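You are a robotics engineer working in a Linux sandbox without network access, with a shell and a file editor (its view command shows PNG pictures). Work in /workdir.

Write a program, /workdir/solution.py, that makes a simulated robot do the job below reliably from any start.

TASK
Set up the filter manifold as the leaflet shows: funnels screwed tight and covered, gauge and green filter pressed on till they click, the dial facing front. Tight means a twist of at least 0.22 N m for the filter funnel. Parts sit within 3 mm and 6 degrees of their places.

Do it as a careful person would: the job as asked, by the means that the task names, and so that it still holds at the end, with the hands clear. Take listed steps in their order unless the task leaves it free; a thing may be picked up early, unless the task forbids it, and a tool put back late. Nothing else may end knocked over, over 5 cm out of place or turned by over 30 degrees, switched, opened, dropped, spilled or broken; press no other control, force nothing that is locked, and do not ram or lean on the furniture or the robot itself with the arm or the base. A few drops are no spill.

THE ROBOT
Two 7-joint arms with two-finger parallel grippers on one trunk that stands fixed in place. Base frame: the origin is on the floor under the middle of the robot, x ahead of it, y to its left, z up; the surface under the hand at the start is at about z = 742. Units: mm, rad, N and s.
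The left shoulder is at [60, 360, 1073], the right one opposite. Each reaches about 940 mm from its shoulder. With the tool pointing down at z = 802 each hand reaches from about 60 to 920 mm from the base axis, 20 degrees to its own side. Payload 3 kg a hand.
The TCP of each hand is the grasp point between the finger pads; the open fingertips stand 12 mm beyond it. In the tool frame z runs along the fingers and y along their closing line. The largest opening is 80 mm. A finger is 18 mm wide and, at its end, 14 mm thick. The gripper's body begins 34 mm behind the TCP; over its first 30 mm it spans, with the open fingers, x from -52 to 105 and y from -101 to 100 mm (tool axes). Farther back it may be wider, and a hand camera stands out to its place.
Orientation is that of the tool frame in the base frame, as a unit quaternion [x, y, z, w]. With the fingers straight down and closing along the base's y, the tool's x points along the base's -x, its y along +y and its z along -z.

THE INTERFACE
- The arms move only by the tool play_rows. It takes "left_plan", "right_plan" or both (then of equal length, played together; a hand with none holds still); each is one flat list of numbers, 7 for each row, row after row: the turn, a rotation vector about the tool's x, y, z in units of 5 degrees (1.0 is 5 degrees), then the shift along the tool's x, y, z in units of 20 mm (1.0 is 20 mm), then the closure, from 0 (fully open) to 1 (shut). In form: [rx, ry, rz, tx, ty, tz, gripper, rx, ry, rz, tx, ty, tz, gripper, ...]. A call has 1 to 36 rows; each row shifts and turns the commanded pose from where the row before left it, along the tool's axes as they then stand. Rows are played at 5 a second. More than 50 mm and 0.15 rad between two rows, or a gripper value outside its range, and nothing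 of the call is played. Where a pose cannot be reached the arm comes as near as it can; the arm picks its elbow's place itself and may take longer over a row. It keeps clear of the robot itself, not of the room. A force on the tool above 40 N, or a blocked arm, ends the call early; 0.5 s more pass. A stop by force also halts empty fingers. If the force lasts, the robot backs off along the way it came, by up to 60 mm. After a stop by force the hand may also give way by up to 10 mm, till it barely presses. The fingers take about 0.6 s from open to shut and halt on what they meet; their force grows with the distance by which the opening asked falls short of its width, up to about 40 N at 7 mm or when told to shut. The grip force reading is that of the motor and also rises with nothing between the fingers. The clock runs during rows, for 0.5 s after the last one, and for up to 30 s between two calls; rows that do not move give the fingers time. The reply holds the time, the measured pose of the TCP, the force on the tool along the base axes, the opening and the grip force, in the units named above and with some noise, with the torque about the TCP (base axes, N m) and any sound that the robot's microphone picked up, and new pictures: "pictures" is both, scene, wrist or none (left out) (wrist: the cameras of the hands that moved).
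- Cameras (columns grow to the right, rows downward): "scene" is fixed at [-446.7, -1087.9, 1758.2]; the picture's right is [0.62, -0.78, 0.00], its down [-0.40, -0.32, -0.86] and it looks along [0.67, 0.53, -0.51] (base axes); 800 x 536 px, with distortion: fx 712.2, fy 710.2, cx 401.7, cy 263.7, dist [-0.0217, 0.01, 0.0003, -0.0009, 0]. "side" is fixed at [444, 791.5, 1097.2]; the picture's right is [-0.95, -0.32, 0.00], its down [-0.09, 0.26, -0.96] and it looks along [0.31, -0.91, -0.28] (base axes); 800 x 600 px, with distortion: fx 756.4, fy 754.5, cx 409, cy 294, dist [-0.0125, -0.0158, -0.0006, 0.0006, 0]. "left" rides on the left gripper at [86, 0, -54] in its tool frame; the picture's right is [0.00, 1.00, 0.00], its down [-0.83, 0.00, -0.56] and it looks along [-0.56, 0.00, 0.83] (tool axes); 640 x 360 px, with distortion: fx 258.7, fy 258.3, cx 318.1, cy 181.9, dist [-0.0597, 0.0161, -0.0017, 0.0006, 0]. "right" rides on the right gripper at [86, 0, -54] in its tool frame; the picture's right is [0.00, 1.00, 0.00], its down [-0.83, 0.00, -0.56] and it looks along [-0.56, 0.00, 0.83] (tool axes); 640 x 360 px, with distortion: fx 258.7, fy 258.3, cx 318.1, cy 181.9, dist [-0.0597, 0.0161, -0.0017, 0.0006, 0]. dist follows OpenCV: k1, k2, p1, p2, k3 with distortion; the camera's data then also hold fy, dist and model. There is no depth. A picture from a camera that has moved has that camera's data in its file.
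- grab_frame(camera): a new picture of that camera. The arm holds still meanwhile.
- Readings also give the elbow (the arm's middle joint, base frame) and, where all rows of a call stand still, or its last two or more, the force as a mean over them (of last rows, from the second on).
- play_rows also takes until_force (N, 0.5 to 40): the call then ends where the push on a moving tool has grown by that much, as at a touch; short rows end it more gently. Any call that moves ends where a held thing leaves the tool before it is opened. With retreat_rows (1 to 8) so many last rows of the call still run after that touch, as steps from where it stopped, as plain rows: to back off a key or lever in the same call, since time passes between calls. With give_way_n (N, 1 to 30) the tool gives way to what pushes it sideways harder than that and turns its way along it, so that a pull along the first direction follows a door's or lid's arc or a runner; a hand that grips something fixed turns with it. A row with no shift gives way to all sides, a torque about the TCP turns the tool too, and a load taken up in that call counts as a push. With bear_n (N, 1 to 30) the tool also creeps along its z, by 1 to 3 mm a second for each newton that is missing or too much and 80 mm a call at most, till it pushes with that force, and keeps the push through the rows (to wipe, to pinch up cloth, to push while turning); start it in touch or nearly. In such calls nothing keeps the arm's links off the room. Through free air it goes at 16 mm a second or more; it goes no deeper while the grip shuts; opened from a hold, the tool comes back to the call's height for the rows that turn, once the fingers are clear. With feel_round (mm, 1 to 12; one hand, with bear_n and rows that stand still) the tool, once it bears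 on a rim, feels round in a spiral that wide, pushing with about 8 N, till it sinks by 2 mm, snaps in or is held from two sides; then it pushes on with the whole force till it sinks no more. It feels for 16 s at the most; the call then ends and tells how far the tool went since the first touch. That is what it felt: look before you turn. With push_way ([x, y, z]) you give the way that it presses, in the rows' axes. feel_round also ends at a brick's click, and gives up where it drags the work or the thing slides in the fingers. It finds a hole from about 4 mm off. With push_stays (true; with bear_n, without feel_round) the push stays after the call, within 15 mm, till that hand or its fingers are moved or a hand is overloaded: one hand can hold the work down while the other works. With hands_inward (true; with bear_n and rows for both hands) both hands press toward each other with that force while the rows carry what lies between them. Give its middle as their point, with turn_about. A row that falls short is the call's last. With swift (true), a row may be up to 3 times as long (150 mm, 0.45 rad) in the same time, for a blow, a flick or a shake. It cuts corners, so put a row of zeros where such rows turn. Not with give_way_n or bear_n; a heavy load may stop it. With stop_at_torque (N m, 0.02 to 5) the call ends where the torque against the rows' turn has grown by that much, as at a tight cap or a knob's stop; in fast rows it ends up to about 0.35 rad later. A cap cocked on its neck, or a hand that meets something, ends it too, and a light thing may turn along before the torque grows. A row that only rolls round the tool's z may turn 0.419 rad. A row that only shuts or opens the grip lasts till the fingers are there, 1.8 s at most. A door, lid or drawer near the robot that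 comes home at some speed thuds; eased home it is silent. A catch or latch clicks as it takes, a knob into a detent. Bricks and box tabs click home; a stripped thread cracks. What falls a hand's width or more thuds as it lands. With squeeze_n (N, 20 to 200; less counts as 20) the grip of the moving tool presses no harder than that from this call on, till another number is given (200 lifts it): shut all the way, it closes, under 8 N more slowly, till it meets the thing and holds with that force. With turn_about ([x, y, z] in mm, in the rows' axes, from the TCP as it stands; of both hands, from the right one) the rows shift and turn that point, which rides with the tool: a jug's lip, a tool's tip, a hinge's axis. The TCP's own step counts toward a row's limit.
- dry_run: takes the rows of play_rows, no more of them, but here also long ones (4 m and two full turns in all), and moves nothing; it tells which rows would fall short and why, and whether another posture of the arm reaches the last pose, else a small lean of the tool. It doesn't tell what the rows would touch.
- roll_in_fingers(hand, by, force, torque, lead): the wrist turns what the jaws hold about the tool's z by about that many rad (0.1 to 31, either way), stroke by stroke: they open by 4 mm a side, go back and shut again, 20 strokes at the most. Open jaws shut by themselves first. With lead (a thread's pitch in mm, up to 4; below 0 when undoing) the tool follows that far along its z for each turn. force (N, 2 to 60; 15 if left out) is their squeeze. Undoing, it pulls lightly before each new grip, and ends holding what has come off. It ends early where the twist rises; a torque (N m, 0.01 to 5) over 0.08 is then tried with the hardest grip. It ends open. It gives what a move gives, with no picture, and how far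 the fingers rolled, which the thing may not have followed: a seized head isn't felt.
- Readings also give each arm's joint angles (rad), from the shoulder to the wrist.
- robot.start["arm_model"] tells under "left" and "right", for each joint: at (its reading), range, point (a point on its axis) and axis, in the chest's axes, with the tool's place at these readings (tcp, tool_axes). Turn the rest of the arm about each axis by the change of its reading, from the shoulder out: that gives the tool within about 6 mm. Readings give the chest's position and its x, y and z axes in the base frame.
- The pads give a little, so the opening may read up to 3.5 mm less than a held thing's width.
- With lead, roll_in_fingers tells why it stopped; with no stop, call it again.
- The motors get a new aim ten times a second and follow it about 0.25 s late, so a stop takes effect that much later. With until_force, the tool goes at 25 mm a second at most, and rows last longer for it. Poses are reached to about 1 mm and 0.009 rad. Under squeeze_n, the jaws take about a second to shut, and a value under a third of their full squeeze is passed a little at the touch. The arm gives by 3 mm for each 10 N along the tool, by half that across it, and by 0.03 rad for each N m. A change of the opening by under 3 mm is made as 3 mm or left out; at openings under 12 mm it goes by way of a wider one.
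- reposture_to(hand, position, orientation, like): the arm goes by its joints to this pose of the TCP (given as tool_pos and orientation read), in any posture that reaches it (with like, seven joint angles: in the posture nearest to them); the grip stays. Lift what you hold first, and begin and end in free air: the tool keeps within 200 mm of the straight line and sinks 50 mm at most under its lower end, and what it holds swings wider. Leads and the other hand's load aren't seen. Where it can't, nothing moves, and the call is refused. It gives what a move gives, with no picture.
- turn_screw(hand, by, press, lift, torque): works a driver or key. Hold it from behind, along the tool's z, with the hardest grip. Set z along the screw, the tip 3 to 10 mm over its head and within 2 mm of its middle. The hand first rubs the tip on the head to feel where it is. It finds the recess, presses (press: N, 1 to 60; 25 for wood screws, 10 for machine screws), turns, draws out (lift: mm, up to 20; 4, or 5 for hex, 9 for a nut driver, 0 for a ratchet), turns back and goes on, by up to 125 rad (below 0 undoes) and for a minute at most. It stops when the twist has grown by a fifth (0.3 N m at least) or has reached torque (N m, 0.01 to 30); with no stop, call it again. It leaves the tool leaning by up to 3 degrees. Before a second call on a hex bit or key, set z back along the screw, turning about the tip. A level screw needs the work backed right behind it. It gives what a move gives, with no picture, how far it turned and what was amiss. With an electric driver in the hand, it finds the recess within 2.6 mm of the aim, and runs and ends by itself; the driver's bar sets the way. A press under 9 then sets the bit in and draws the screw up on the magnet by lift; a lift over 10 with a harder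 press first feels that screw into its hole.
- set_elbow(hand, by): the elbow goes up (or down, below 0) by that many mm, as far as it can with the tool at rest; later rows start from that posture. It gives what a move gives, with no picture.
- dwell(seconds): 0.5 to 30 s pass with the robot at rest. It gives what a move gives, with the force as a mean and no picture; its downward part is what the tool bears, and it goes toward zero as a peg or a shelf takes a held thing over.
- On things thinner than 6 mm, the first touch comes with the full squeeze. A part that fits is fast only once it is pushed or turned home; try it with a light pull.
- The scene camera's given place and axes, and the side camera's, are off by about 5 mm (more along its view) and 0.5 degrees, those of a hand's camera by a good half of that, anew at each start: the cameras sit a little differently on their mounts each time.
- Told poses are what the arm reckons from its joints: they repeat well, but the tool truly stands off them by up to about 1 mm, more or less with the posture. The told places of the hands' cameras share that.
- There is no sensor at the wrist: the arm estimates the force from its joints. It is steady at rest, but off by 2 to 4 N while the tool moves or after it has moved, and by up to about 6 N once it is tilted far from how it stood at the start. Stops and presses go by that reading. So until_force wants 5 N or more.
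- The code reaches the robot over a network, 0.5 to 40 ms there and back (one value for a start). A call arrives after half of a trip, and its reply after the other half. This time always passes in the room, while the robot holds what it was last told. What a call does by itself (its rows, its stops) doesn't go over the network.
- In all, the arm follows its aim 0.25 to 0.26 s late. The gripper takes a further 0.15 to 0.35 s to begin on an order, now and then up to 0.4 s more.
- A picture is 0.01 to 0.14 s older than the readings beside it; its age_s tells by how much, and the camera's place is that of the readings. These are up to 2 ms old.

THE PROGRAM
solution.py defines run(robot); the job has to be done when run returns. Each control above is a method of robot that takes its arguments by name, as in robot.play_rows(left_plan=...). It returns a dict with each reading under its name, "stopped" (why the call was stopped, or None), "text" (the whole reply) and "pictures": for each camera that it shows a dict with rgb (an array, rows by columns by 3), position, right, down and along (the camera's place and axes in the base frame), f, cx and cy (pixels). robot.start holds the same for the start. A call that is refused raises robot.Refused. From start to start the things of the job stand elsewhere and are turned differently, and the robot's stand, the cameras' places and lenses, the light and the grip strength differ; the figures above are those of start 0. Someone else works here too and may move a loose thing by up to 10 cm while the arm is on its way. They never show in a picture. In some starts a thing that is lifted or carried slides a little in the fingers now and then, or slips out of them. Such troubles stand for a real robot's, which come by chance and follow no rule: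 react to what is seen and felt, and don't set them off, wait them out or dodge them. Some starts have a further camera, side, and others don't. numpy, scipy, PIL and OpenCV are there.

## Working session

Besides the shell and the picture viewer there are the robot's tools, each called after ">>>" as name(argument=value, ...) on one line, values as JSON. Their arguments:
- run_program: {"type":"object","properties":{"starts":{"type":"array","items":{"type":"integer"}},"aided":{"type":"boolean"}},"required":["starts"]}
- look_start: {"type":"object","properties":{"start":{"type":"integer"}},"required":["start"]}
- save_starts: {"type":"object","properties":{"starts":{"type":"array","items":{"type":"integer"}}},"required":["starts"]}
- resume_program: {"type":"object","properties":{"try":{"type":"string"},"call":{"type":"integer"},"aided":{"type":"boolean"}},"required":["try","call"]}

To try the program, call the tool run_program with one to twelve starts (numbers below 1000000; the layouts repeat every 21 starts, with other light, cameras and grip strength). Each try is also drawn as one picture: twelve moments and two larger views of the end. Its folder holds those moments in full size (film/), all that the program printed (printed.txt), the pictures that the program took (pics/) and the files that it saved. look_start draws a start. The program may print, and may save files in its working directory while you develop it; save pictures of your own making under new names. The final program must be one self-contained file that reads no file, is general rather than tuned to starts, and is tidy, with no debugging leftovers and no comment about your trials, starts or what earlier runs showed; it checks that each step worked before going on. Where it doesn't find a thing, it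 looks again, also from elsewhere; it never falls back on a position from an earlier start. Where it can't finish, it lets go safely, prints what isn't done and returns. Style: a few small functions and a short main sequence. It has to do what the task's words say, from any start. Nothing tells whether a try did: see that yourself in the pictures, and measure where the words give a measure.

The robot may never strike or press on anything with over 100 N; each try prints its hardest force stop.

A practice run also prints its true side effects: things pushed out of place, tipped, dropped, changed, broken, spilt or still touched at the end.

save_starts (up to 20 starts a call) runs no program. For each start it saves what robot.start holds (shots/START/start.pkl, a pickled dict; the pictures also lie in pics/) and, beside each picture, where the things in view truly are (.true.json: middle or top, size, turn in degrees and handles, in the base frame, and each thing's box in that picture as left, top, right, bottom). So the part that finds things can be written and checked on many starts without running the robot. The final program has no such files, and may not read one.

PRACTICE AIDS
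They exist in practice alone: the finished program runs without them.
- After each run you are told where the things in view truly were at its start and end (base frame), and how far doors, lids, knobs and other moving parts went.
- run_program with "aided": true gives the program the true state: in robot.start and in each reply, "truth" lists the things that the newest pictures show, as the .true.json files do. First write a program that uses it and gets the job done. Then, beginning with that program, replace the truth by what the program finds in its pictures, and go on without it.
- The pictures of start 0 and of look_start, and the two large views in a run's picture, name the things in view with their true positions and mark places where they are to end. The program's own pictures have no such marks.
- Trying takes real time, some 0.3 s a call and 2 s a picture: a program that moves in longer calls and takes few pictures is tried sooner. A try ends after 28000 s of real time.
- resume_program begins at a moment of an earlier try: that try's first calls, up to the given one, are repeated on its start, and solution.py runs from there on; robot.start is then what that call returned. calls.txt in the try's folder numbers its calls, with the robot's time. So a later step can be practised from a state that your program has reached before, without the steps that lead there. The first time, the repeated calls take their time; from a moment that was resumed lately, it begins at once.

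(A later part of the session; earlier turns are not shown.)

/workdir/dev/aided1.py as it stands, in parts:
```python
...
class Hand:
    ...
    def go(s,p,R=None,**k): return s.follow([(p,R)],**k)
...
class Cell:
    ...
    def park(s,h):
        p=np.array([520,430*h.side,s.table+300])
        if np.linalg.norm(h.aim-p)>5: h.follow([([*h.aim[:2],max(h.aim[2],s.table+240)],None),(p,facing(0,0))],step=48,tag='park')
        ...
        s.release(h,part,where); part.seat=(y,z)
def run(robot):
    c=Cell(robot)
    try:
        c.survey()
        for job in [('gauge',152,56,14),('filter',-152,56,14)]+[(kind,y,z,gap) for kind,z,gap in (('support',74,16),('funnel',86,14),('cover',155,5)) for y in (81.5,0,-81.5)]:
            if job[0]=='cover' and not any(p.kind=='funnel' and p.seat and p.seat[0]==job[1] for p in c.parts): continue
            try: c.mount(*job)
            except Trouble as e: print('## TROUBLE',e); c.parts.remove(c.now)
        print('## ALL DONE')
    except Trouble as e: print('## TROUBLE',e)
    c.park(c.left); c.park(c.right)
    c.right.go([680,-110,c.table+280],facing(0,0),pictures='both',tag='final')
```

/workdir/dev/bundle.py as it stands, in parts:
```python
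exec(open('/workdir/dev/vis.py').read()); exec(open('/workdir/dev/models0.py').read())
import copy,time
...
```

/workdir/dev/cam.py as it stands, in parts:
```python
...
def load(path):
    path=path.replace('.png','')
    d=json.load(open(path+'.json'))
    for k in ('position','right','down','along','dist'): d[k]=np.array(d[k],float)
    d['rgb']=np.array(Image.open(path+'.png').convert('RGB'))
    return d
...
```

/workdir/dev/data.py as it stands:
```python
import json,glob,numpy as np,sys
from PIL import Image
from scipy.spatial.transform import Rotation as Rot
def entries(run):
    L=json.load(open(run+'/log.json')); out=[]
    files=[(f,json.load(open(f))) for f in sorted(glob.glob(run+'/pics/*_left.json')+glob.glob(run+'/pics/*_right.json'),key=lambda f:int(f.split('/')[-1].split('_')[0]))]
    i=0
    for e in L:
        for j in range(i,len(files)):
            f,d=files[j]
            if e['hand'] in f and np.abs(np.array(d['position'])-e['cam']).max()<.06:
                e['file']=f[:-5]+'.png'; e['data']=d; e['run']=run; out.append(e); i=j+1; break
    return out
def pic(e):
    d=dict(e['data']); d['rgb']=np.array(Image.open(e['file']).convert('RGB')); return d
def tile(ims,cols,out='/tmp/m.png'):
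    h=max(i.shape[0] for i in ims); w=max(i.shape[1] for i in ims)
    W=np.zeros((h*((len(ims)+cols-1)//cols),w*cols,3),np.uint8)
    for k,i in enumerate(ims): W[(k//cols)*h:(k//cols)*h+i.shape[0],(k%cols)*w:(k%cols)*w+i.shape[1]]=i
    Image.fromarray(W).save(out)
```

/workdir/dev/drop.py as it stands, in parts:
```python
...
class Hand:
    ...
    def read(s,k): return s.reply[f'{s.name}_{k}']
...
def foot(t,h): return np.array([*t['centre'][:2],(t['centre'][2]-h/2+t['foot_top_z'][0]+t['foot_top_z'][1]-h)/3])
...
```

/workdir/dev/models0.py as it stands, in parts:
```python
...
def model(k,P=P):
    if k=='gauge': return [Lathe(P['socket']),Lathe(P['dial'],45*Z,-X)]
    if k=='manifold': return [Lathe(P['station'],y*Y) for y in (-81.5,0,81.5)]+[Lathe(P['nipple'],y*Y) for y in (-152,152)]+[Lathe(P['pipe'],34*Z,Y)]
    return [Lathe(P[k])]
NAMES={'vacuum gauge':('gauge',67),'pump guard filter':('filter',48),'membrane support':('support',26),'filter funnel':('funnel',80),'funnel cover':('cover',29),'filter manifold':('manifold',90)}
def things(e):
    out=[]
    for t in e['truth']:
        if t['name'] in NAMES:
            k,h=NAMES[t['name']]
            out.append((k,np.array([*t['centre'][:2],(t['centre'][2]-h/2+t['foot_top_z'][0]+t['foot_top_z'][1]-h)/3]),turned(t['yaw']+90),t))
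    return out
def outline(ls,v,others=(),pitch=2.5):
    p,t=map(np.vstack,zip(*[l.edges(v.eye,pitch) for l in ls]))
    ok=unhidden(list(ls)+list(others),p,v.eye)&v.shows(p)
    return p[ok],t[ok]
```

View /tmp/m.png

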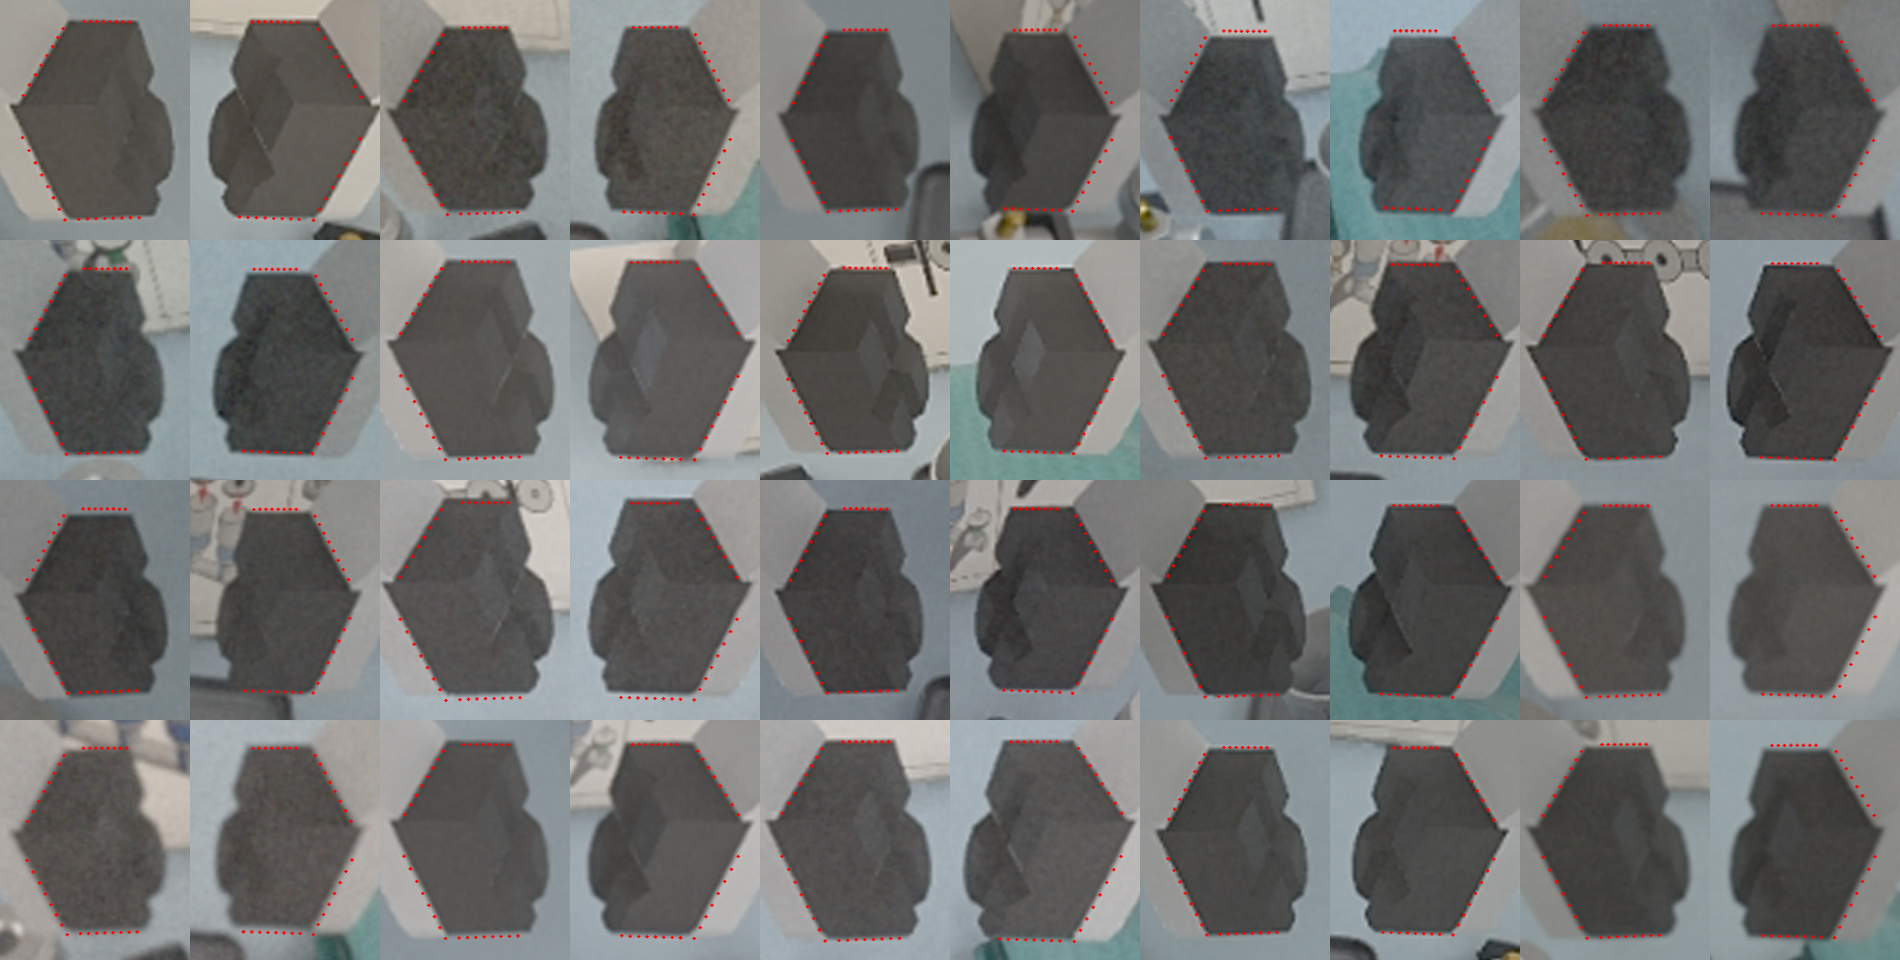

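```bash
cd /workdir && cp src/a_vision.py dev/a_vision_old.py && cp /tmp/bundle.pkl dev/bundle.pkl && cat > src/a_vision.py <<'E'
"""Sets up the membrane filter manifold: gauge, guard filter, supports, funnels, covers."""
from dataclasses import dataclass, replace
from functools import cached_property

import cv2
import numpy as np
from scipy.spatial.transform import Rotation as Rot

X, Y, Z = np.eye(3)
UPRIGHT = Rot.identity()


def norm(v):
    return np.linalg.norm(v, axis=-1)


def unit(v):
    return v / np.maximum(norm(v), 1e-9)[..., None]


def grid(*ranges):
    return np.stack(np.meshgrid(*ranges, indexing='ij'), -1).reshape(-1, len(ranges)).astype(float)


def span(reach, step):
    return step * np.arange(-(reach // step), reach // step + 1)


def turned(yaw, tilt=0, spin=0):
    return Rot.from_euler('ZYZ', np.stack(np.broadcast_arrays(yaw, tilt, spin), -1), degrees=True)


# ---------------------------------------------------------------- shapes

class Lathe:
    """A solid of revolution. Each profile row is: radius, height, whether that circle
    shows as a line, and the colour of the face from there to the next row."""

    def __init__(self, profile, origin=(0, 0, 0), axis=Z):
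        self.profile, self.origin, self.axis = profile, np.array(origin, float), np.array(axis, float)
        self.r, self.z, self.sharp = np.array([row[:3] for row in profile], float).T
        self.dr, self.dz = np.diff(self.r), np.diff(self.z)

    def placed(self, pos, rot=UPRIGHT):
        return Lathe(self.profile, pos + rot.apply(self.origin), rot.apply(self.axis))

    def frame(self, eye):
        """The eye's distance from the axis and its height, and axes whose first points at it."""
        way = eye - self.origin + [1e-3, 2e-3, 3e-3]
        out = way - self.axis * (way @ self.axis)
        return norm(out), way @ self.axis, np.array([unit(out), np.cross(self.axis, unit(out)), self.axis])

    def edges(self, eye, pitch):
        """Points and tangents along the sharp circles and the outline."""
        far, high, axes = self.frame(eye)
        points, tangents = [], []
        for i in range(1, len(self.dr)):
            r, z = self.r[i], self.z[i]
            a = np.linspace(0, 2 * np.pi, max(4, int(2 * np.pi * r / pitch)), endpoint=False)
            below, above = [self.dz[j] * (far * np.cos(a) - r) > self.dr[j] * (high - z) for j in (i - 1, i)]
            a = a[below | above if self.sharp[i] else below ^ above]
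            points.append(np.array([r * np.cos(a), r * np.sin(a), 0 * a + z]).T)
            tangents.append(np.array([-np.sin(a), np.cos(a), 0 * a]).T)
        for r, z, dr, dz in zip(self.r, self.z, self.dr, self.dz):
            c = (r + dr * (high - z) / dz) / far if dz > 2.5 else 1
            n = max(1, round(np.hypot(dr, dz) / pitch))
            for side in (1, -1) if abs(c) < 0.95 else ():
                out = np.array([c, side * np.sqrt(1 - c * c), 0])
                along = dr * out + dz * Z
                points.append(r * out + z * Z + np.outer((np.arange(n) + 0.5) / n, along))
                tangents.append(np.tile(unit(along), (n, 1)))
        return self.origin + np.vstack(points) @ axes, np.vstack(tangents) @ axes

    def skin(self, eye, around=14, along=2):
        """Points all over the faces, with their colours and the solid angles that they fill for the eye."""
        far, high, axes = self.frame(eye)
        i, share, a = grid(range(len(self.dr)), (np.arange(along) + 0.5) / along,
                           np.arange(around) * 2 * np.pi / around).T
        i = i.astype(int)
        r, z = self.r[i] + share * self.dr[i], self.z[i] + share * self.dz[i]
        points = self.origin + np.array([r * np.cos(a), r * np.sin(a), z]).T @ axes
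        facing = np.maximum(self.dz[i] * (far * np.cos(a) - r) - self.dr[i] * (high - z), 0)
        colours = np.array([(*row, '')[3] for row in self.profile])[i]
        return points, colours, facing * 2 * np.pi * r / (around * along * norm(eye - points) ** 3)

    def hides(self, points, eye):
        """Which of the points have this solid between them and the eye."""
        far, high, axes = self.frame(eye)
        p = ((points - self.origin) @ axes.T)[:, None]
        way = unit([far, 0, high] - p)
        rise = np.where(self.dz == 0, 0.01, self.dz)
        r, dr = self.r[:-1] - 0.2 + self.dr / rise * (p[..., 2] - self.z[:-1]), self.dr / rise * way[..., 2]
        a = (way[..., :2] ** 2).sum(-1) - dr * dr
        b = (way[..., :2] * p[..., :2]).sum(-1) - r * dr
        c = (p[..., :2] ** 2).sum(-1) - r * r
        with np.errstate(invalid='ignore', divide='ignore'):
            t = (-b + np.array([1, -1])[:, None, None] * np.sqrt(b * b - a * c)) / a
            share = (p[..., 2] + t * way[..., 2] - self.z[:-1]) / rise
            return ((t > 1) & (share >= 0) & (share <= 1)).any(axis=(0, 2))


@dataclass(eq=False)
class Kind:
    """A kind of thing; heights count from its foot."""
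    name: str
    count: int
    middle: float       # height of the middle of its bulk
    cue: tuple          # a colour that always shows within so many mm of the middle
    rests: tuple        # the tilts and spins at which it can lie, upright first
    grips: tuple        # height and width of the places to hold it by: upright first, overturned last
    lean: float         # the lean of the hand that suits its mounting
    lathes: list


GAUGE = Kind('vacuum gauge', 1, 45, ('black', 24),
             ((0, 0), (74, 0), (90, 0), (74, 180), (90, 180), (112, 90), (112, -90)), ((41, 44),), 15, [
    Lathe([(0, 0, 0, 'brass'), (9.9, 0.4, 1, 'brass'), (9.6, 18.2, 1), (6.3, 19, 0), (6.2, 24, 0), (0, 24, 0)]),
    Lathe([(0, -10, 0, 'black'), (20.1, -9.8, 0), (21.7, -8.3, 0, 'black'), (21.8, 8.7, 0),
           (19.4, 10.4, 1, 'white'), (0, 10.4, 0)], 45 * Z, -X)])
FILTER = Kind('green filter', 1, 25, ('white', 15), ((0, 0), (56, 0), (95, 0), (136, 0), (180, 0)), ((23, 50),), 10, [
    Lathe([(0, 0, 0), (10, 0, 1, 'green'), (9.8, 17.6, 1, 'white'), (24.3, 21.1, 0), (25.1, 23.1, 1, 'green'),
           (25, 27, 1), (24.3, 28.2, 0, 'white'), (4.8, 31.8, 0, 'white'), (4.1, 47.3, 0), (0, 48, 0)])])
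SUPPORT = Kind('membrane support', 3, 20, ('white', 6), ((0, 0), (49, 0), (90, 0), (140, 0), (180, 0)), ((22, 40),), 10, [
    Lathe([(0, 0, 0, 'white'), (7.4, 0.7, 1, 'white'), (7.4, 16, 0, 'white'), (20, 16.2, 1, 'white'),
           (19.9, 25.3, 1, 'white'), (0, 26, 0)])])
FUNNEL = Kind('filter funnel', 3, 42, ('blue', 45), ((0, 0), (50, 0), (86, 0), (180, 0)), ((68, 58), (12, 51)), 25, [
    Lathe([(21, 12, 0, 'blue'), (21.1, 0, 0), (25.9, 0.7, 1, 'blue'), (25, 24, 1), (20.7, 24, 0, 'steel'),
           (29.1, 39.7, 0, 'steel'), (28.6, 79.5, 1), (26.9, 79.5, 1), (27, 40, 0), (18, 22, 0)])])
COVER = Kind('funnel cover', 3, 12, ('grey', 24), ((0, 0), (25, 0), (140, 0), (180, 0)), ((22, 17), (7, 60)), 10, [
    Lathe([(0, 0, 0, 'grey'), (25.6, 0.5, 0), (25.6, 5.8, 0), (29.5, 8.8, 1, 'grey'), (6.8, 9.3, 1, 'black'),
           (7.2, 12, 0), (9, 16.4, 0, 'black'), (8.6, 28.1, 0, 'black'), (0, 29, 0)])])
PARTS = GAUGE, FILTER, SUPPORT, FUNNEL, COVER

STATIONS, NIPPLES = (81.5, 0, -81.5), (152, -152)
MANIFOLD = Kind('filter manifold', 1, 70, ('blue', 45), (), (), 0, [
    Lathe([(0, -172, 0), (13.9, -170, 0), (13.9, 170, 0), (0, 172, 0)], 34 * Z, Y),
    *[Lathe([(11, 45, 0), (10.9, 62.3, 0), (20.8, 70, 1), (21, 79.9, 1), (20.7, 88, 0), (19.8, 90, 1, 'grey'),
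             (10.1, 90, 1), (8.2, 87.9, 1), (8, 74, 0), (0, 74, 0)], y * Y) for y in STATIONS],
    *[Lathe([(9.2, 48, 0), (9.2, 56, 0), (4.8, 56, 0, 'brass'), (4.8, 68.3, 0), (3.4, 70, 0, 'brass'), (0, 70, 0)],
            y * Y) for y in NIPPLES]])


@dataclass(eq=False)
class Thing:
    """A thing at a pose; `extras` are the shapes of what is mounted on it, in its own axes."""
    kind: Kind
    pos: np.ndarray
    rot: Rot
    extras: tuple = ()
    score: float = 0

    def at(self, points):
        return self.pos + self.rot.apply(points)

    @cached_property
    def lathes(self):
        return [lathe.placed(self.pos, self.rot) for lathe in (*self.kind.lathes, *self.extras)]

    @cached_property
    def cloud(self):
        return np.vstack([lathe.skin(lathe.origin + 999, 48, int(lathe.dz.max() / 3) + 6)[0] for lathe in self.lathes])

    @property
    def middle(self):
        return self.at(Z * self.kind.middle)

    @property
    def tilt(self):
        return np.degrees(np.arccos(np.clip(self.rot.apply(Z)[2], -1, 1)))

    @property
    def bottom(self):
        return min((s.origin[2] + s.z * s.axis[2] - s.r * norm(s.axis[:2])).min() for s in self.lathes)

    def moved(self, shift, turn=UPRIGHT):
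        """The same thing shifted, and turned about its middle."""
        return replace(self, pos=self.middle + shift + turn.apply(self.pos - self.middle), rot=turn * self.rot)

    def resting(self, spot):
        return self.moved(spot - np.r_[self.middle[:2], self.bottom])

    def hides(self, points, eye):
        return np.any([lathe.hides(points, eye) for lathe in self.lathes], axis=0)

    def edges(self, eye, pitch):
        points, tangents = map(np.vstack, zip(*[lathe.edges(eye, pitch) for lathe in self.lathes]))
        shown = ~self.hides(points, eye)
        return points[shown], tangents[shown]

    def faces(self, eye):
        points, colours, sizes = map(np.concatenate, zip(*[lathe.skin(eye) for lathe in self.lathes]))
        shown = (colours != '') & (sizes > 0)
        shown[shown] = ~self.hides(points[shown], eye)
        return points[shown], colours[shown], sizes[shown]


# ---------------------------------------------------------------- pictures

# Least and most of log brightness, log red/green and log blue/green, measured against the grey fingers.
COLOURS = {'white': [(-0.3, -0.05, -0.09), (9, 0.07, 0.03)], 'black': [(-9, -0.1, -0.1), (-0.65, 0.1, 0.1)],
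           'grey': [(-0.8, -0.05, -0.06), (9, 0.06, 0.05)], 'steel': [(-1.4, -0.25, -0.06), (9, 0.06, 0.25)],
           'blue': [(-9, -9, 0.28), (9, -0.3, 9)], 'green': [(-9, -9, -9), (9, -0.22, -0.16)],
           'brass': [(-9, 0.04, -9), (9, 0.45, -0.25)]}
# Straight edges of a black finger pad in tool axes, y counted outward from its gripping face.
PAD_EDGES = np.array([[(8.5, 9.3, 10), (8.6, 9.4, -1.5)], [(7.7, 0.5, 10.4), (7.8, 8, 10.5)],
                      [(-9.4, 6.5, -5.1), (-9.3, 1, -5)], [(7, 8.1, -5.5), (-7, 8.1, -5.5)]])
FINGER = [grid((-10, 10), (-1, 15), (13, -5)),
          np.r_[grid((-10, 10), (6, 16), (-3,)), grid((-12, 12), (9, 27), (-23, -40))]]


class View:
    """A hand camera's picture, with the camera's place corrected by its mounting error."""

    def __init__(self, picture, tool_pos, tool_rot, opening, mount, grey):
        self.picture, self.tool_pos, self.tool_rot, self.opening, self.grey = picture, tool_pos, tool_rot, opening, grey
        self.image = cv2.GaussianBlur(np.asarray(picture['rgb'], np.float32), (0, 0), 0.8)
        self.slopes = [cv2.Sobel(self.image, -1, *d, scale=1 / 8) for d in ((1, 0), (0, 1))]
        self.grain = 0.5 + 2 * np.median(norm(self.slopes[0][::3, ::3]))
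        self.size = np.array(self.image.shape[1::-1])
        self.remount(mount)

    def remount(self, mount):
        self.eye = self.picture['position'] + self.tool_rot.apply(mount[:3])
        self.axes = Rot.from_rotvec(self.tool_rot.apply(mount[3:])).apply(
            [self.picture[k] for k in ('right', 'down', 'along')])

    @cached_property
    def tones(self):
        r, g, b = np.log((self.image + 4) / (self.grey + 4)).transpose(2, 0, 1)
        return np.dstack([(r + g + b) / 3, r - g, b - g])

    @cached_property
    def grooves(self):
        """Each pixel's edge as a complex number: twice its direction, and how clear it is."""
        twice = ((self.slopes[0] + 1j * self.slopes[1]) ** 2).sum(2)
        twice /= abs(twice) + self.grain ** 2
        return cv2.GaussianBlur(np.dstack([twice.real, twice.imag]), (0, 0), 1) @ np.complex64([1, 1j])

    @cached_property
    def fingers(self):
        mask = np.zeros(self.image.shape[:2], np.uint8)
        for block in FINGER:
            for corners in self.project(self.on_fingers(block)):
                cv2.fillConvexPoly(mask, cv2.convexHull(corners.astype(np.int32)), 1)
        return mask > 0

    def on_fingers(self, points):
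        return self.tool_pos + [self.tool_rot.apply((points + Y * self.opening / 2) * [1, side, 1]) for side in (1, -1)]

    def project(self, points):
        p = (points - self.eye) @ self.axes.T
        depth = np.maximum(p[..., 2], 0.3 * np.hypot(p[..., 0], p[..., 1]) + 1)
        x, y = p[..., 0] / depth, p[..., 1] / depth
        lens = self.picture
        k1, k2, p1, p2, k3 = lens.get('dist', np.zeros(5))
        r = np.minimum(x * x + y * y, 3)
        gain = 1 + r * (k1 + r * (k2 + r * k3)) + 2 * (p1 * y + p2 * x)
        return np.stack([lens['cx'] + lens['f'] * (x * gain + p2 * r),
                         lens['cy'] + lens.get('fy', lens['f']) * (y * gain + p1 * r)], -1)

    def shows(self, points, others=()):
        """Which points lie inside the picture, and neither behind a finger nor behind the other things."""
        pixels = self.project(points)
        local = (points - self.tool_pos) @ self.tool_rot.as_matrix()
        shown = ((pixels > 3) & (pixels < self.size - 4)).all(-1)
        shown &= ~self.at(self.fingers, pixels) | (abs(local[..., 1]) < self.opening / 2 - 1) | (local[..., 0] > 9)
        for other in others:
            way = other.middle - self.eye
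            if other.kind is MANIFOLD or (norm(np.cross(unit(points - self.eye), way)) < 50).any():
                shown &= ~other.hides(points, self.eye)
        return shown

    def at(self, layer, pixels):
        p = np.clip(np.rint(pixels), 0, self.size - 1).astype(int)
        return layer[p[..., 1], p[..., 0]]

    def looks(self, colour, points):
        """How well (0 to 1) the picture has this colour at the points."""
        tones = self.at(self.tones, self.project(points))
        return np.exp(-(((tones - np.clip(tones, *COLOURS[colour])) / (0.2, 0.05, 0.05)) ** 2).sum(-1))

    def colouring(self, points, colours, sizes):
        """How well the worst of a thing's colours is met; one that fills only a few pixels hardly counts."""
        shares = [(self.looks(c, points[..., colours == c, :]) @ sizes[colours == c] + 4e-4)
                  / (sizes[colours == c].sum() + 4e-4) for c in set(colours)]
        return np.min(shares, axis=0) if shares else 1

    def normals(self, points, tangents):
        pixels = self.project(points)
        return pixels, unit(self.project(points + 0.1 * tangents) - pixels)[:, ::-1] * [1, -1]

    def nearest_edges(self, pixels, normals, reach):
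        """How far along each normal the likeliest edge lies, and how clear it is (0 to 1)."""
        steps = span(2 * reach + 0.5, 0.5)
        spots = (pixels[:, None] + steps[:, None] * normals[:, None]).astype(np.float32)
        dx, dy = [cv2.remap(slope, spots, None, cv2.INTER_CUBIC) for slope in self.slopes]
        nx, ny = normals.T[:, :, None, None]
        slope, aside = norm(dx * nx + dy * ny), norm(dx * ny - dy * nx)
        left, mid, right = slope[:, :-2], slope[:, 1:-1], slope[:, 2:]
        clear = (mid > left) * (mid >= right) * mid ** 2 / (mid ** 2 + 6 * aside[:, 1:-1] ** 2 + self.grain ** 2)
        best = np.argmax(clear * np.sqrt(mid) * np.exp(-0.5 * (steps[1:-1] / reach) ** 2), 1)
        left, mid, right, clear = [a[np.arange(len(best)), best] for a in (left, mid, right, clear)]
        return steps[best + 1] + np.clip(0.25 * (right - left) / (2 * mid - left - right + 1e-6), -0.25, 0.25), clear

    def equations(self, points, tangents, pivot, reach):
        """Rows that tie a small shift and turn of the points to the edges found near them."""
        if not len(points):
            return np.zeros((1, 6)), np.zeros(1), np.zeros(1)
        pixels, normals = self.normals(points, tangents)
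        shift = np.stack([((self.project(points + 0.1 * way) - pixels) * normals).sum(1) * 10 for way in (X, Y, Z)], 1)
        return np.c_[shift, np.cross(points - pivot, shift)], *self.nearest_edges(pixels, normals, reach)


def robust_step(equations, reach, moved, slack):
    """The step that best meets the edges; `slack` is how far each value may stray from its first guess."""
    rows, offsets, clear = map(np.concatenate, zip(*equations))
    step, prior = np.zeros(6), np.diag(1 / np.square(slack))
    for scale in (reach, reach / 1.5, reach / 2):
        weight = clear / (1 + ((offsets - rows @ step) / scale) ** 2)
        step = np.linalg.solve(rows.T * weight @ rows + prior, rows.T * weight @ offsets - prior @ moved)
    return step, np.mean(clear * np.exp(-0.5 * (offsets - rows @ step) ** 2))


def pad_edges(view):
    share = np.linspace(0, 1, 8)[:, None, None]
    points = (PAD_EDGES[:, 0] * (1 - share) + PAD_EDGES[:, 1] * share).reshape(-1, 3)
    tangents = np.tile(unit(PAD_EDGES[:, 1] - PAD_EDGES[:, 0]), (8, 1))
    return np.vstack(view.on_fingers(points)), view.tool_rot.apply(np.r_[tangents, tangents * [-1, 1, -1]])


def calibrate(views):
    """From how a camera sees its fingers: its mounting error (shift and turn in tool axes) and its grey."""
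    shifts = grid(span(13, 1.3), span(10, 0.7), span(13, 0.8))
    score = 0
    for view in views:
        points, tangents = pad_edges(view)
        slopes = cv2.GaussianBlur(np.dstack([slope.mean(2) for slope in view.slopes]), (0, 0), 1)
        slopes = view.at(slopes, view.project(points - view.tool_rot.apply(shifts)[:, None]))
        score = score + np.tanh((slopes * view.normals(points, tangents)[1]).sum(-1) / 5).mean(1)
    mount = np.r_[shifts[np.argmax(score)], 0, 0, 0]
    for reach in (3, 2, 1, 1):
        equations = []
        for view in views:
            view.remount(mount)
            rows, offsets, clear = view.equations(*pad_edges(view), view.eye, reach)
            equations.append((-rows @ np.kron(np.eye(2), view.tool_rot.as_matrix()), offsets, clear))
        mount = mount + robust_step(equations, reach, mount, [5] * 3 + [0.005] * 3)[0]
    flank = grid([11], [14, 17, 20], [-16, -19, -22])
    return mount, np.median([view.at(view.image, view.project(view.on_fingers(flank))) for view in views], (0, 1, 2))
E
cat > src/b_models.py <<'E'


# ---------------------------------------------------------------- finding things

LEVEL = (10, 10, 5, 0.004, 0.004, 0.1)      # slack of a thing that surely stands level
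FREE = (10, 10, 3, 0.2, 0.2, 0.3)


def fit(thing, views, others=(), slack=FREE, reaches=(4, 2.5, 1.5, 1)):
    """The thing moved till its edges meet the pictures', and scored (0 to 1) by edges and colours."""
    moved, first = np.zeros(6), thing
    for reach in reaches:
        equations = []
        for view in views:
            points, tangents = thing.edges(view.eye, 2.5)
            shown = view.shows(points, others)
            equations.append(view.equations(points[shown], tangents[shown], thing.middle, reach))
        step, score = robust_step(equations, reach, moved, slack)
        moved += step
        thing = first.moved(moved[:3], Rot.from_rotvec(moved[3:]))
    faces = thing.faces(views[-1].eye)
    shown = views[-1].shows(faces[0], others)
    enough = min(1, len(equations[-1][0]) / 35)
    return replace(thing, score=score * enough * views[-1].colouring(*[a[shown] for a in faces]))


def slide(thing, view, shifts, others=None):
    """The thing at that one of the shifts which suits the picture best, roughly scored."""
    edges, faces = thing.edges(view.eye, 5), thing.faces(view.eye)
    if others is not None:
        edges, faces = [[a[view.shows(group[0], others)] for a in group] for group in (edges, faces)]
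    grooves = view.at(view.grooves, view.project(edges[0] + shifts[:, None]))
    scores = (grooves @ (view.normals(*edges)[1] @ [1, -1j]) ** 2).real / max(len(edges[0]), 1)
    best = np.argsort(scores)[-12:]
    scores = scores[best] * view.colouring(faces[0] + shifts[best, None], *faces[1:])
    return replace(thing.moved(shifts[best[np.argmax(scores)]]), score=scores.max())


def attitudes(kind, fallen):
    if kind is MANIFOLD:
        return [turned(yaw) for yaw in span(24, 2)]
    return [turned(yaw, tilt, spin) for tilt, spin in kind.rests[:None if fallen else 1]
            for yaw in (range(0, 360, 20) if tilt % 180 or kind is GAUGE else [0])]


def clash(a, b):
    """Whether two things would take up the same room."""
    if b.kind is MANIFOLD:
        return norm(b.cloud - a.middle).min() < 10
    return norm(a.middle - b.middle) < 26


def search(model, view, centre, reach, others=(), fallen=False):
    """Places within reach of the centre, on its level, where the picture may show such a thing; best first."""
    kind, step = model.kind, max(1.5, (view.eye[2] - centre[2]) / 130)
    side = span(reach, step)
    spots = (centre + grid(side, side, [0])).reshape(len(side), len(side), 3)
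    middles = spots + Z * min(kind.middle, 25 if fallen else 99)
    cue = cv2.dilate(np.uint8(view.looks(kind.cue[0], middles) > 0.5), np.ones((2 * int(kind.cue[1] / step) + 3,) * 2))
    spots = spots[(cue > 0) & view.shows(middles) & (norm(middles - view.eye) < 2.2 * (view.eye[2] - centre[2]))]
    tiles = np.rint(spots[:, :2] / (24 * step)) @ [1, 1000]
    guesses = []
    for rot in attitudes(kind, fallen):
        for tile in np.unique(tiles):
            here = spots[tiles == tile]
            guesses.append(slide(replace(model, rot=rot).resting(here.mean(0)), view, here - here.mean(0)))
    chosen = []
    for guess in sorted(guesses, key=lambda thing: -thing.score)[:200]:
        if sum(norm(guess.middle - c.middle) < 20 for c in chosen) < 5 and not any(clash(guess, o) for o in others):
            chosen.append(guess)
    found = [fit(guess, [view], others, LEVEL if kind is MANIFOLD else FREE) for guess in chosen[:20 if fallen else 8]]
    return sorted(found, key=lambda thing: -thing.score)
E
cat > dev/vis.py <<'E'
import sys,os,pickle,time; sys.path[:0]=['/workdir/dev','/workdir/src']
os.environ['OMP_NUM_THREADS']=os.environ['OPENBLAS_NUM_THREADS']='1'
from data import *
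for f in sorted(glob.glob('/workdir/src/[a-z]_*.py')): exec(compile(open(f).read(),f,'exec'))
cv2.setNumThreads(0)
from multiprocessing import Pool
np.set_printoptions(suppress=True,precision=2,linewidth=200)
RUNS=sorted(glob.glob('/workdir/runs/01[34]*'))
def raw(e): return View(pic(e),np.array(e['pos']),Rot.from_quat(e['quat']),e['opening'],np.zeros(6),np.ones(3)*100)
def mounts(fresh=False):
    if not fresh and os.path.exists('/tmp/mounts2.pkl'): return pickle.load(open('/tmp/mounts2.pkl','rb'))
    M={}
    for r in RUNS:
        E=entries(r)
        for h in ('left','right'):
            M[r,h]=calibrate([raw(e) for e in [e for e in E if e['hand']==h and e['tag']=='survey'][:2]])
    pickle.dump(M,open('/tmp/mounts2.pkl','wb')); return M
MOUNTS=mounts()
def view(e):
    m=(np.array(e['mount']),np.array(e['grey'])) if 'mount' in e else MOUNTS[e['run'],e['hand']]
    return View(pic(e),np.array(e['pos']),Rot.from_quat(e['quat']),e['opening'],*m)
def draw(v,pts,s=3,col=(255,0,0),im=None,gain=1.4):
    if im is None: im=cv2.resize((255*(v.picture['rgb']/255.)**(1/gain)).astype(np.uint8),None,fx=s,fy=s,interpolation=cv2.INTER_CUBIC)
    for p in v.project(pts): cv2.circle(im,tuple(np.rint(((p+.5)*s-.5)*4).astype(int).tolist()),4,col,-1,cv2.LINE_AA,2)
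    return im
def crop(v,im,P,s,w,h):
    u=np.rint((v.project(P)+.5)*s).astype(int); im=np.pad(im,((h,h),(w,w),(0,0))); u=np.clip(u,0,v.size*s).astype(int)
    return im[u[1]+h//2:u[1]+h//2+h,u[0]+w//2:u[0]+w//2+w][::-1,::-1].copy()
def label(im,t):
    for i,l in enumerate(t.split('\n')): cv2.putText(im,l,(2,13+14*i),0,.45,(255,255,0))
    return im
NAMES={'vacuum gauge':(GAUGE,67),'pump guard filter':(FILTER,48),'membrane support':(SUPPORT,26),'filter funnel':(FUNNEL,80),'funnel cover':(COVER,29),'filter manifold':(MANIFOLD,90)}
HEIGHT={k:h for k,h in NAMES.values()}
def things(e):
    out=[]
    for t in e['truth']:
        if t['name'] in NAMES:
            k,h=NAMES[t['name']]
            o=Thing(k,np.array([*t['centre'][:2],(t['centre'][2]-h/2+t['foot_top_z'][0]+t['foot_top_z'][1]-h)/3]),turned(t['yaw']+90)); o.t=t; out.append(o)
    return out
def centre(t): return t.at(Z*HEIGHT[t.kind]/2)
def miss(t,T):
    c=[o for o in T if o.kind is t.kind]
    if not c: return np.ones(3)*999,None
    o=min(c,key=lambda o:norm(centre(t)-o.t['centre'])); return centre(t)-o.t['centre'],o
E
cat > dev/t_survey.py <<'E'
exec(open('/workdir/dev/vis.py').read())
def work(r):
    E=[e for e in entries(r) if e['tag']=='survey'][:3]; V=[view(e) for e in E]; T=sum([things(e) for e in E],[]); out=[]
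    t0=time.time(); f=search(Thing(MANIFOLD,np.zeros(3),UPRIGHT),V[2],np.array([750,-110,742.]),250); m=f[0]
    bad=[t.score for t in f if norm(miss(t,T)[0])>8]
    out.append(f"{r[-8:]} manifold {m.score:.2f} {miss(m,T)[0]} false {max(bad+[0]):.2f} {time.time()-t0:.1f}s")
    for k,vi in ((GAUGE,0),(GAUGE,2),(FILTER,0),(SUPPORT,0),(FUNNEL,1),(COVER,1),(SUPPORT,1),(SUPPORT,2),(COVER,0),(FUNNEL,0),(GAUGE,1),(FILTER,1)):
        v=V[vi]; t0=time.time(); f=search(Thing(k,np.zeros(3),UPRIGHT),v,np.r_[v.tool_pos[:2],m.pos[2]+3],260,[m])
        good=[t for t in f if norm(miss(t,T)[0])<8]; bad=[t for t in f if t not in good]; G={}
        for t in good: G.setdefault(tuple(miss(t,T)[1].t['centre']),t)
        out.append(f"   {k.name[-6:]}{vi} "+' '.join(f"{t.score:.2f}/{norm(miss(t,T)[0]):.1f}/{t.tilt:.0f}" for t in G.values())+f" F {max([t.score for t in bad]+[0]):.2f} {time.time()-t0:.1f}s")
    return out[0]+'\n'+''.join(out[1:7])+'\n'+''.join(out[7:])
with Pool(2) as p:
    for o in p.imap(work,RUNS): print(o)
E
python3 dev/t_survey.py
```

```text
3_start0 manifold 0.25 [ 6.69 -4.8  -9.01] false 0.25 8.1s
    gauge0 0.51/5.4/1 F 0.27 3.2s    gauge2  F 0.21 3.0s   filter0  F 0.37 0.3s   upport0 0.96/5.3/5 F 0.95 0.2s   funnel1 0.39/6.5/1 F 0.59 0.2s    cover1 0.93/3.7/3 0.93/1.4/0 0.90/6.8/3 F 0.32 0.3s
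   upport1  F 0.35 0.2s   upport2  F 0.62 0.1s    cover0  F 0.25 0.4s   funnel0  F 0.07 0.2s    gauge1  F 0.36 2.8s   filter1  F 0.44 0.2s
_start15 manifold 0.52 [-0.75  0.2  -1.23] false 0.30 10.3s
    gauge0 0.46/1.9/1 F 0.33 2.8s    gauge2  F 0.25 3.1s   filter0 0.31/3.1/1 F 0.24 0.2s   upport0 0.98/0.5/9 0.96/4.0/20 0.89/3.0/2 F 0.52 0.2s   funnel1 0.54/1.2/2 0.50/6.8/1 0.48/1.5/1 F 0.51 0.2s    cover1 0.90/1.5/1 0.77/2.5/2 0.74/0.9/2 F 0.37 0.3s
   upport1  F 0.47 0.2s   upport2  F 0.34 0.2s    cover0  F 0.20 0.3s   funnel0  F 0.02 0.2s    gauge1  F 0.31 2.8s   filter1  F 0.42 0.3s
3_start2 manifold 0.53 [ 1.11 -0.06 -0.49] false 0.13 5.5s
    gauge0 0.34/2.3/1 F 0.26 3.0s    gauge2 0.62/1.0/1 F 0.19 3.0s   filter0 0.26/2.9/2 F 0.26 0.3s   upport0 0.98/1.7/6 0.84/2.4/3 0.84/3.6/9 F 0.53 0.2s   funnel1 0.58/5.2/0 0.35/0.9/1 F 0.23 0.2s    cover1 0.93/0.5/1 0.86/1.2/2 0.86/1.6/2 F 0.47 0.3s
   upport1  F 0.40 0.2s   upport2  F 0.46 0.2s    cover0  F 0.19 0.3s   funnel0  F 0.11 0.2s    gauge1  F 0.29 2.9s   filter1  F 0.56 0.3s
3_start4 manifold 0.61 [-1.14 -0.77 -0.14] false 0.15 10.7s
    gauge0 0.63/0.8/1 F 0.26 3.0s    gauge2  F 0.29 3.0s   filter0 0.36/1.6/2 F 0.14 0.3s   upport0 0.99/0.9/7 0.95/3.9/15 0.88/3.2/2 F 0.46 0.2s   funnel1 0.66/4.6/0 0.57/1.4/1 0.37/1.6/1 F 0.16 0.2s    cover1 0.96/1.4/1 0.86/1.4/1 0.79/0.5/1 F 0.39 0.3s
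   upport1  F 0.38 0.2s   upport2  F 0.41 0.2s    cover0  F 0.24 0.3s   funnel0  F 0.04 0.2s    gauge1  F 0.50 2.8s   filter1  F 0.37 0.2s
4_start1 manifold 0.63 [ 0.27 -0.48  0.54] false 0.14 9.8s
    gauge0 0.60/0.9/1 F 0.28 2.8s    gauge2 0.75/1.3/0 F 0.16 2.8s   filter0 0.28/1.9/3 F 0.13 0.2s   upport0 0.99/1.4/4 0.94/3.0/17 0.86/2.3/1 F 0.58 0.2s   funnel1 0.66/4.3/0 0.48/1.5/0 F 0.20 0.2s    cover1 0.95/0.4/0 0.95/1.3/1 0.92/2.0/1 F 0.27 0.3s
   upport1  F 0.41 0.2s   upport2  F 0.44 0.1s    cover0  F 0.23 0.3s   funnel0  F 0.06 0.2s    gauge1  F 0.32 3.0s   filter1  F 0.45 0.2s
_start10 manifold 0.61 [-0.36  0.52 -0.28] false 0.17 10.6s
    gauge0 0.45/0.7/1 F 0.54 2.8s    gauge2 0.70/0.7/1 F 0.29 3.3s   filter0 0.30/2.2/2 F 0.19 0.3s   upport0 0.99/1.9/7 0.96/3.9/20 0.87/2.7/2 F 0.53 0.2s   funnel1 0.60/5.6/0 0.40/1.0/1 F 0.61 0.2s    cover1 0.95/0.9/0 0.93/1.2/1 0.88/1.4/1 F 0.34 0.3s
   upport1  F 0.37 0.2s   upport2  F 0.44 0.2s    cover0  F 0.24 0.3s   funnel0  F 0.07 0.2s    gauge1  F 0.33 2.8s   filter1  F 0.58 0.2s
_start12 manifold 0.30 [ 6.72 -2.16 -7.92] false 0.30 9.0s
    gauge0 0.44/5.3/3 F 0.62 2.7s    gauge2  F 0.28 2.7s   filter0  F 0.57 0.2s   upport0 0.95/5.1/11 F 0.90 0.2s   funnel1 0.61/3.6/1 0.52/3.3/0 F 0.59 0.2s    cover1 0.95/3.5/1 0.94/6.0/3 F 0.92 0.3s
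   upport1  F 0.39 0.1s   upport2  F 0.66 0.1s    cover0  F 0.21 0.3s   funnel0  F 0.13 0.2s    gauge1  F 0.45 2.8s   filter1  F 0.54 0.2s
4_start3 manifold 0.47 [-1.33 -0.13  0.48] false 0.20 8.9s
    gauge0 0.37/2.1/2 F 0.25 3.3s    gauge2 0.47/1.5/1 F 0.05 3.3s   filter0 0.29/1.8/1 F 0.33 0.2s   upport0 0.98/2.8/2 0.97/1.0/16 0.86/2.4/3 F 0.51 0.2s   funnel1 0.36/5.6/0 F 0.52 0.2s    cover1 0.94/3.1/2 0.89/2.0/3 0.89/1.6/2 F 0.28 0.3s
   upport1  F 0.38 0.2s   upport2  F 0.45 0.1s    cover0  F 0.24 0.3s   funnel0  F 0.06 0.2s    gauge1  F 0.31 3.1s   filter1  F 0.55 0.2s
4_start5 manifold 0.54 [ 0.24 -1.46  0.62] false 0.19 8.1s
    gauge0 0.56/2.7/1 F 0.38 3.2s    gauge2 0.67/2.6/0 F 0.18 2.8s   filter0 0.27/3.4/2 F 0.13 0.2s   upport0 0.99/2.5/7 0.97/3.8/21 0.88/3.3/1 F 0.56 0.2s   funnel1 0.53/7.8/3 0.47/2.1/1 F 0.18 0.2s    cover1 0.96/1.7/1 0.96/1.3/2 0.93/2.0/2 F 0.30 0.3s
   upport1  F 0.40 0.1s   upport2  F 0.41 0.1s    cover0  F 0.25 0.3s   funnel0  F 0.07 0.2s    gauge1  F 0.41 2.9s   filter1  F 0.60 0.2s
4_start7 manifold 0.54 [0.72 0.54 1.55] false 0.18 8.0s
    gauge0 0.61/0.5/0 F 0.36 3.0s    gauge2 0.61/1.1/1 F 0.18 2.7s   filter0 0.29/1.8/3 F 0.16 0.3s   upport0 0.98/0.9/5 0.89/1.4/1 0.87/2.7/12 F 0.57 0.2s   funnel1 0.41/2.6/1 F 0.43 0.2s    cover1 0.92/2.0/1 0.77/2.2/2 0.76/1.5/2 F 0.46 0.2s
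   upport1  F 0.39 0.1s   upport2  F 0.40 0.2s    cover0  F 0.35 0.3s   funnel0  F 0.08 0.2s    gauge1  F 0.63 2.7s   filter1  F 0.47 0.2s
```

```bash
cd /workdir && ls src dev && python3 - <<'E'
s=open('dev/aided1.py').read()
s=s[:s.index('def run(robot):')]+'''
def run(robot):
    import io,contextlib
    c=Cell(robot)
    with contextlib.redirect_stdout(io.StringIO()):
        for y in (20,160,300,-120,-260,-400,-540):
            h=c.left if y>-50 else c.right
            c.park(c.other(h))
            h.go([680,y,742+235],facing(0,-10),step=48,pictures='wrist',tag='survey')
    r=robot.grab_frame(camera='right'); print([k for k in r],list(r['pictures']))
'''
open('solution.py','w').write(s)
E
```

```text
dev:
a_vision_old.py
aided1.py
bundle.pkl
bundle.py
cam.py
data.py
drop.py
e1.py
e2.py
e3.py
e4.py
e5.py
e6.py
e7.py
e8.py
lib0.py
models0.py
mont.py
reach.py
t_survey.py
vis.py

src:
a_vision.py
b_models.py
```

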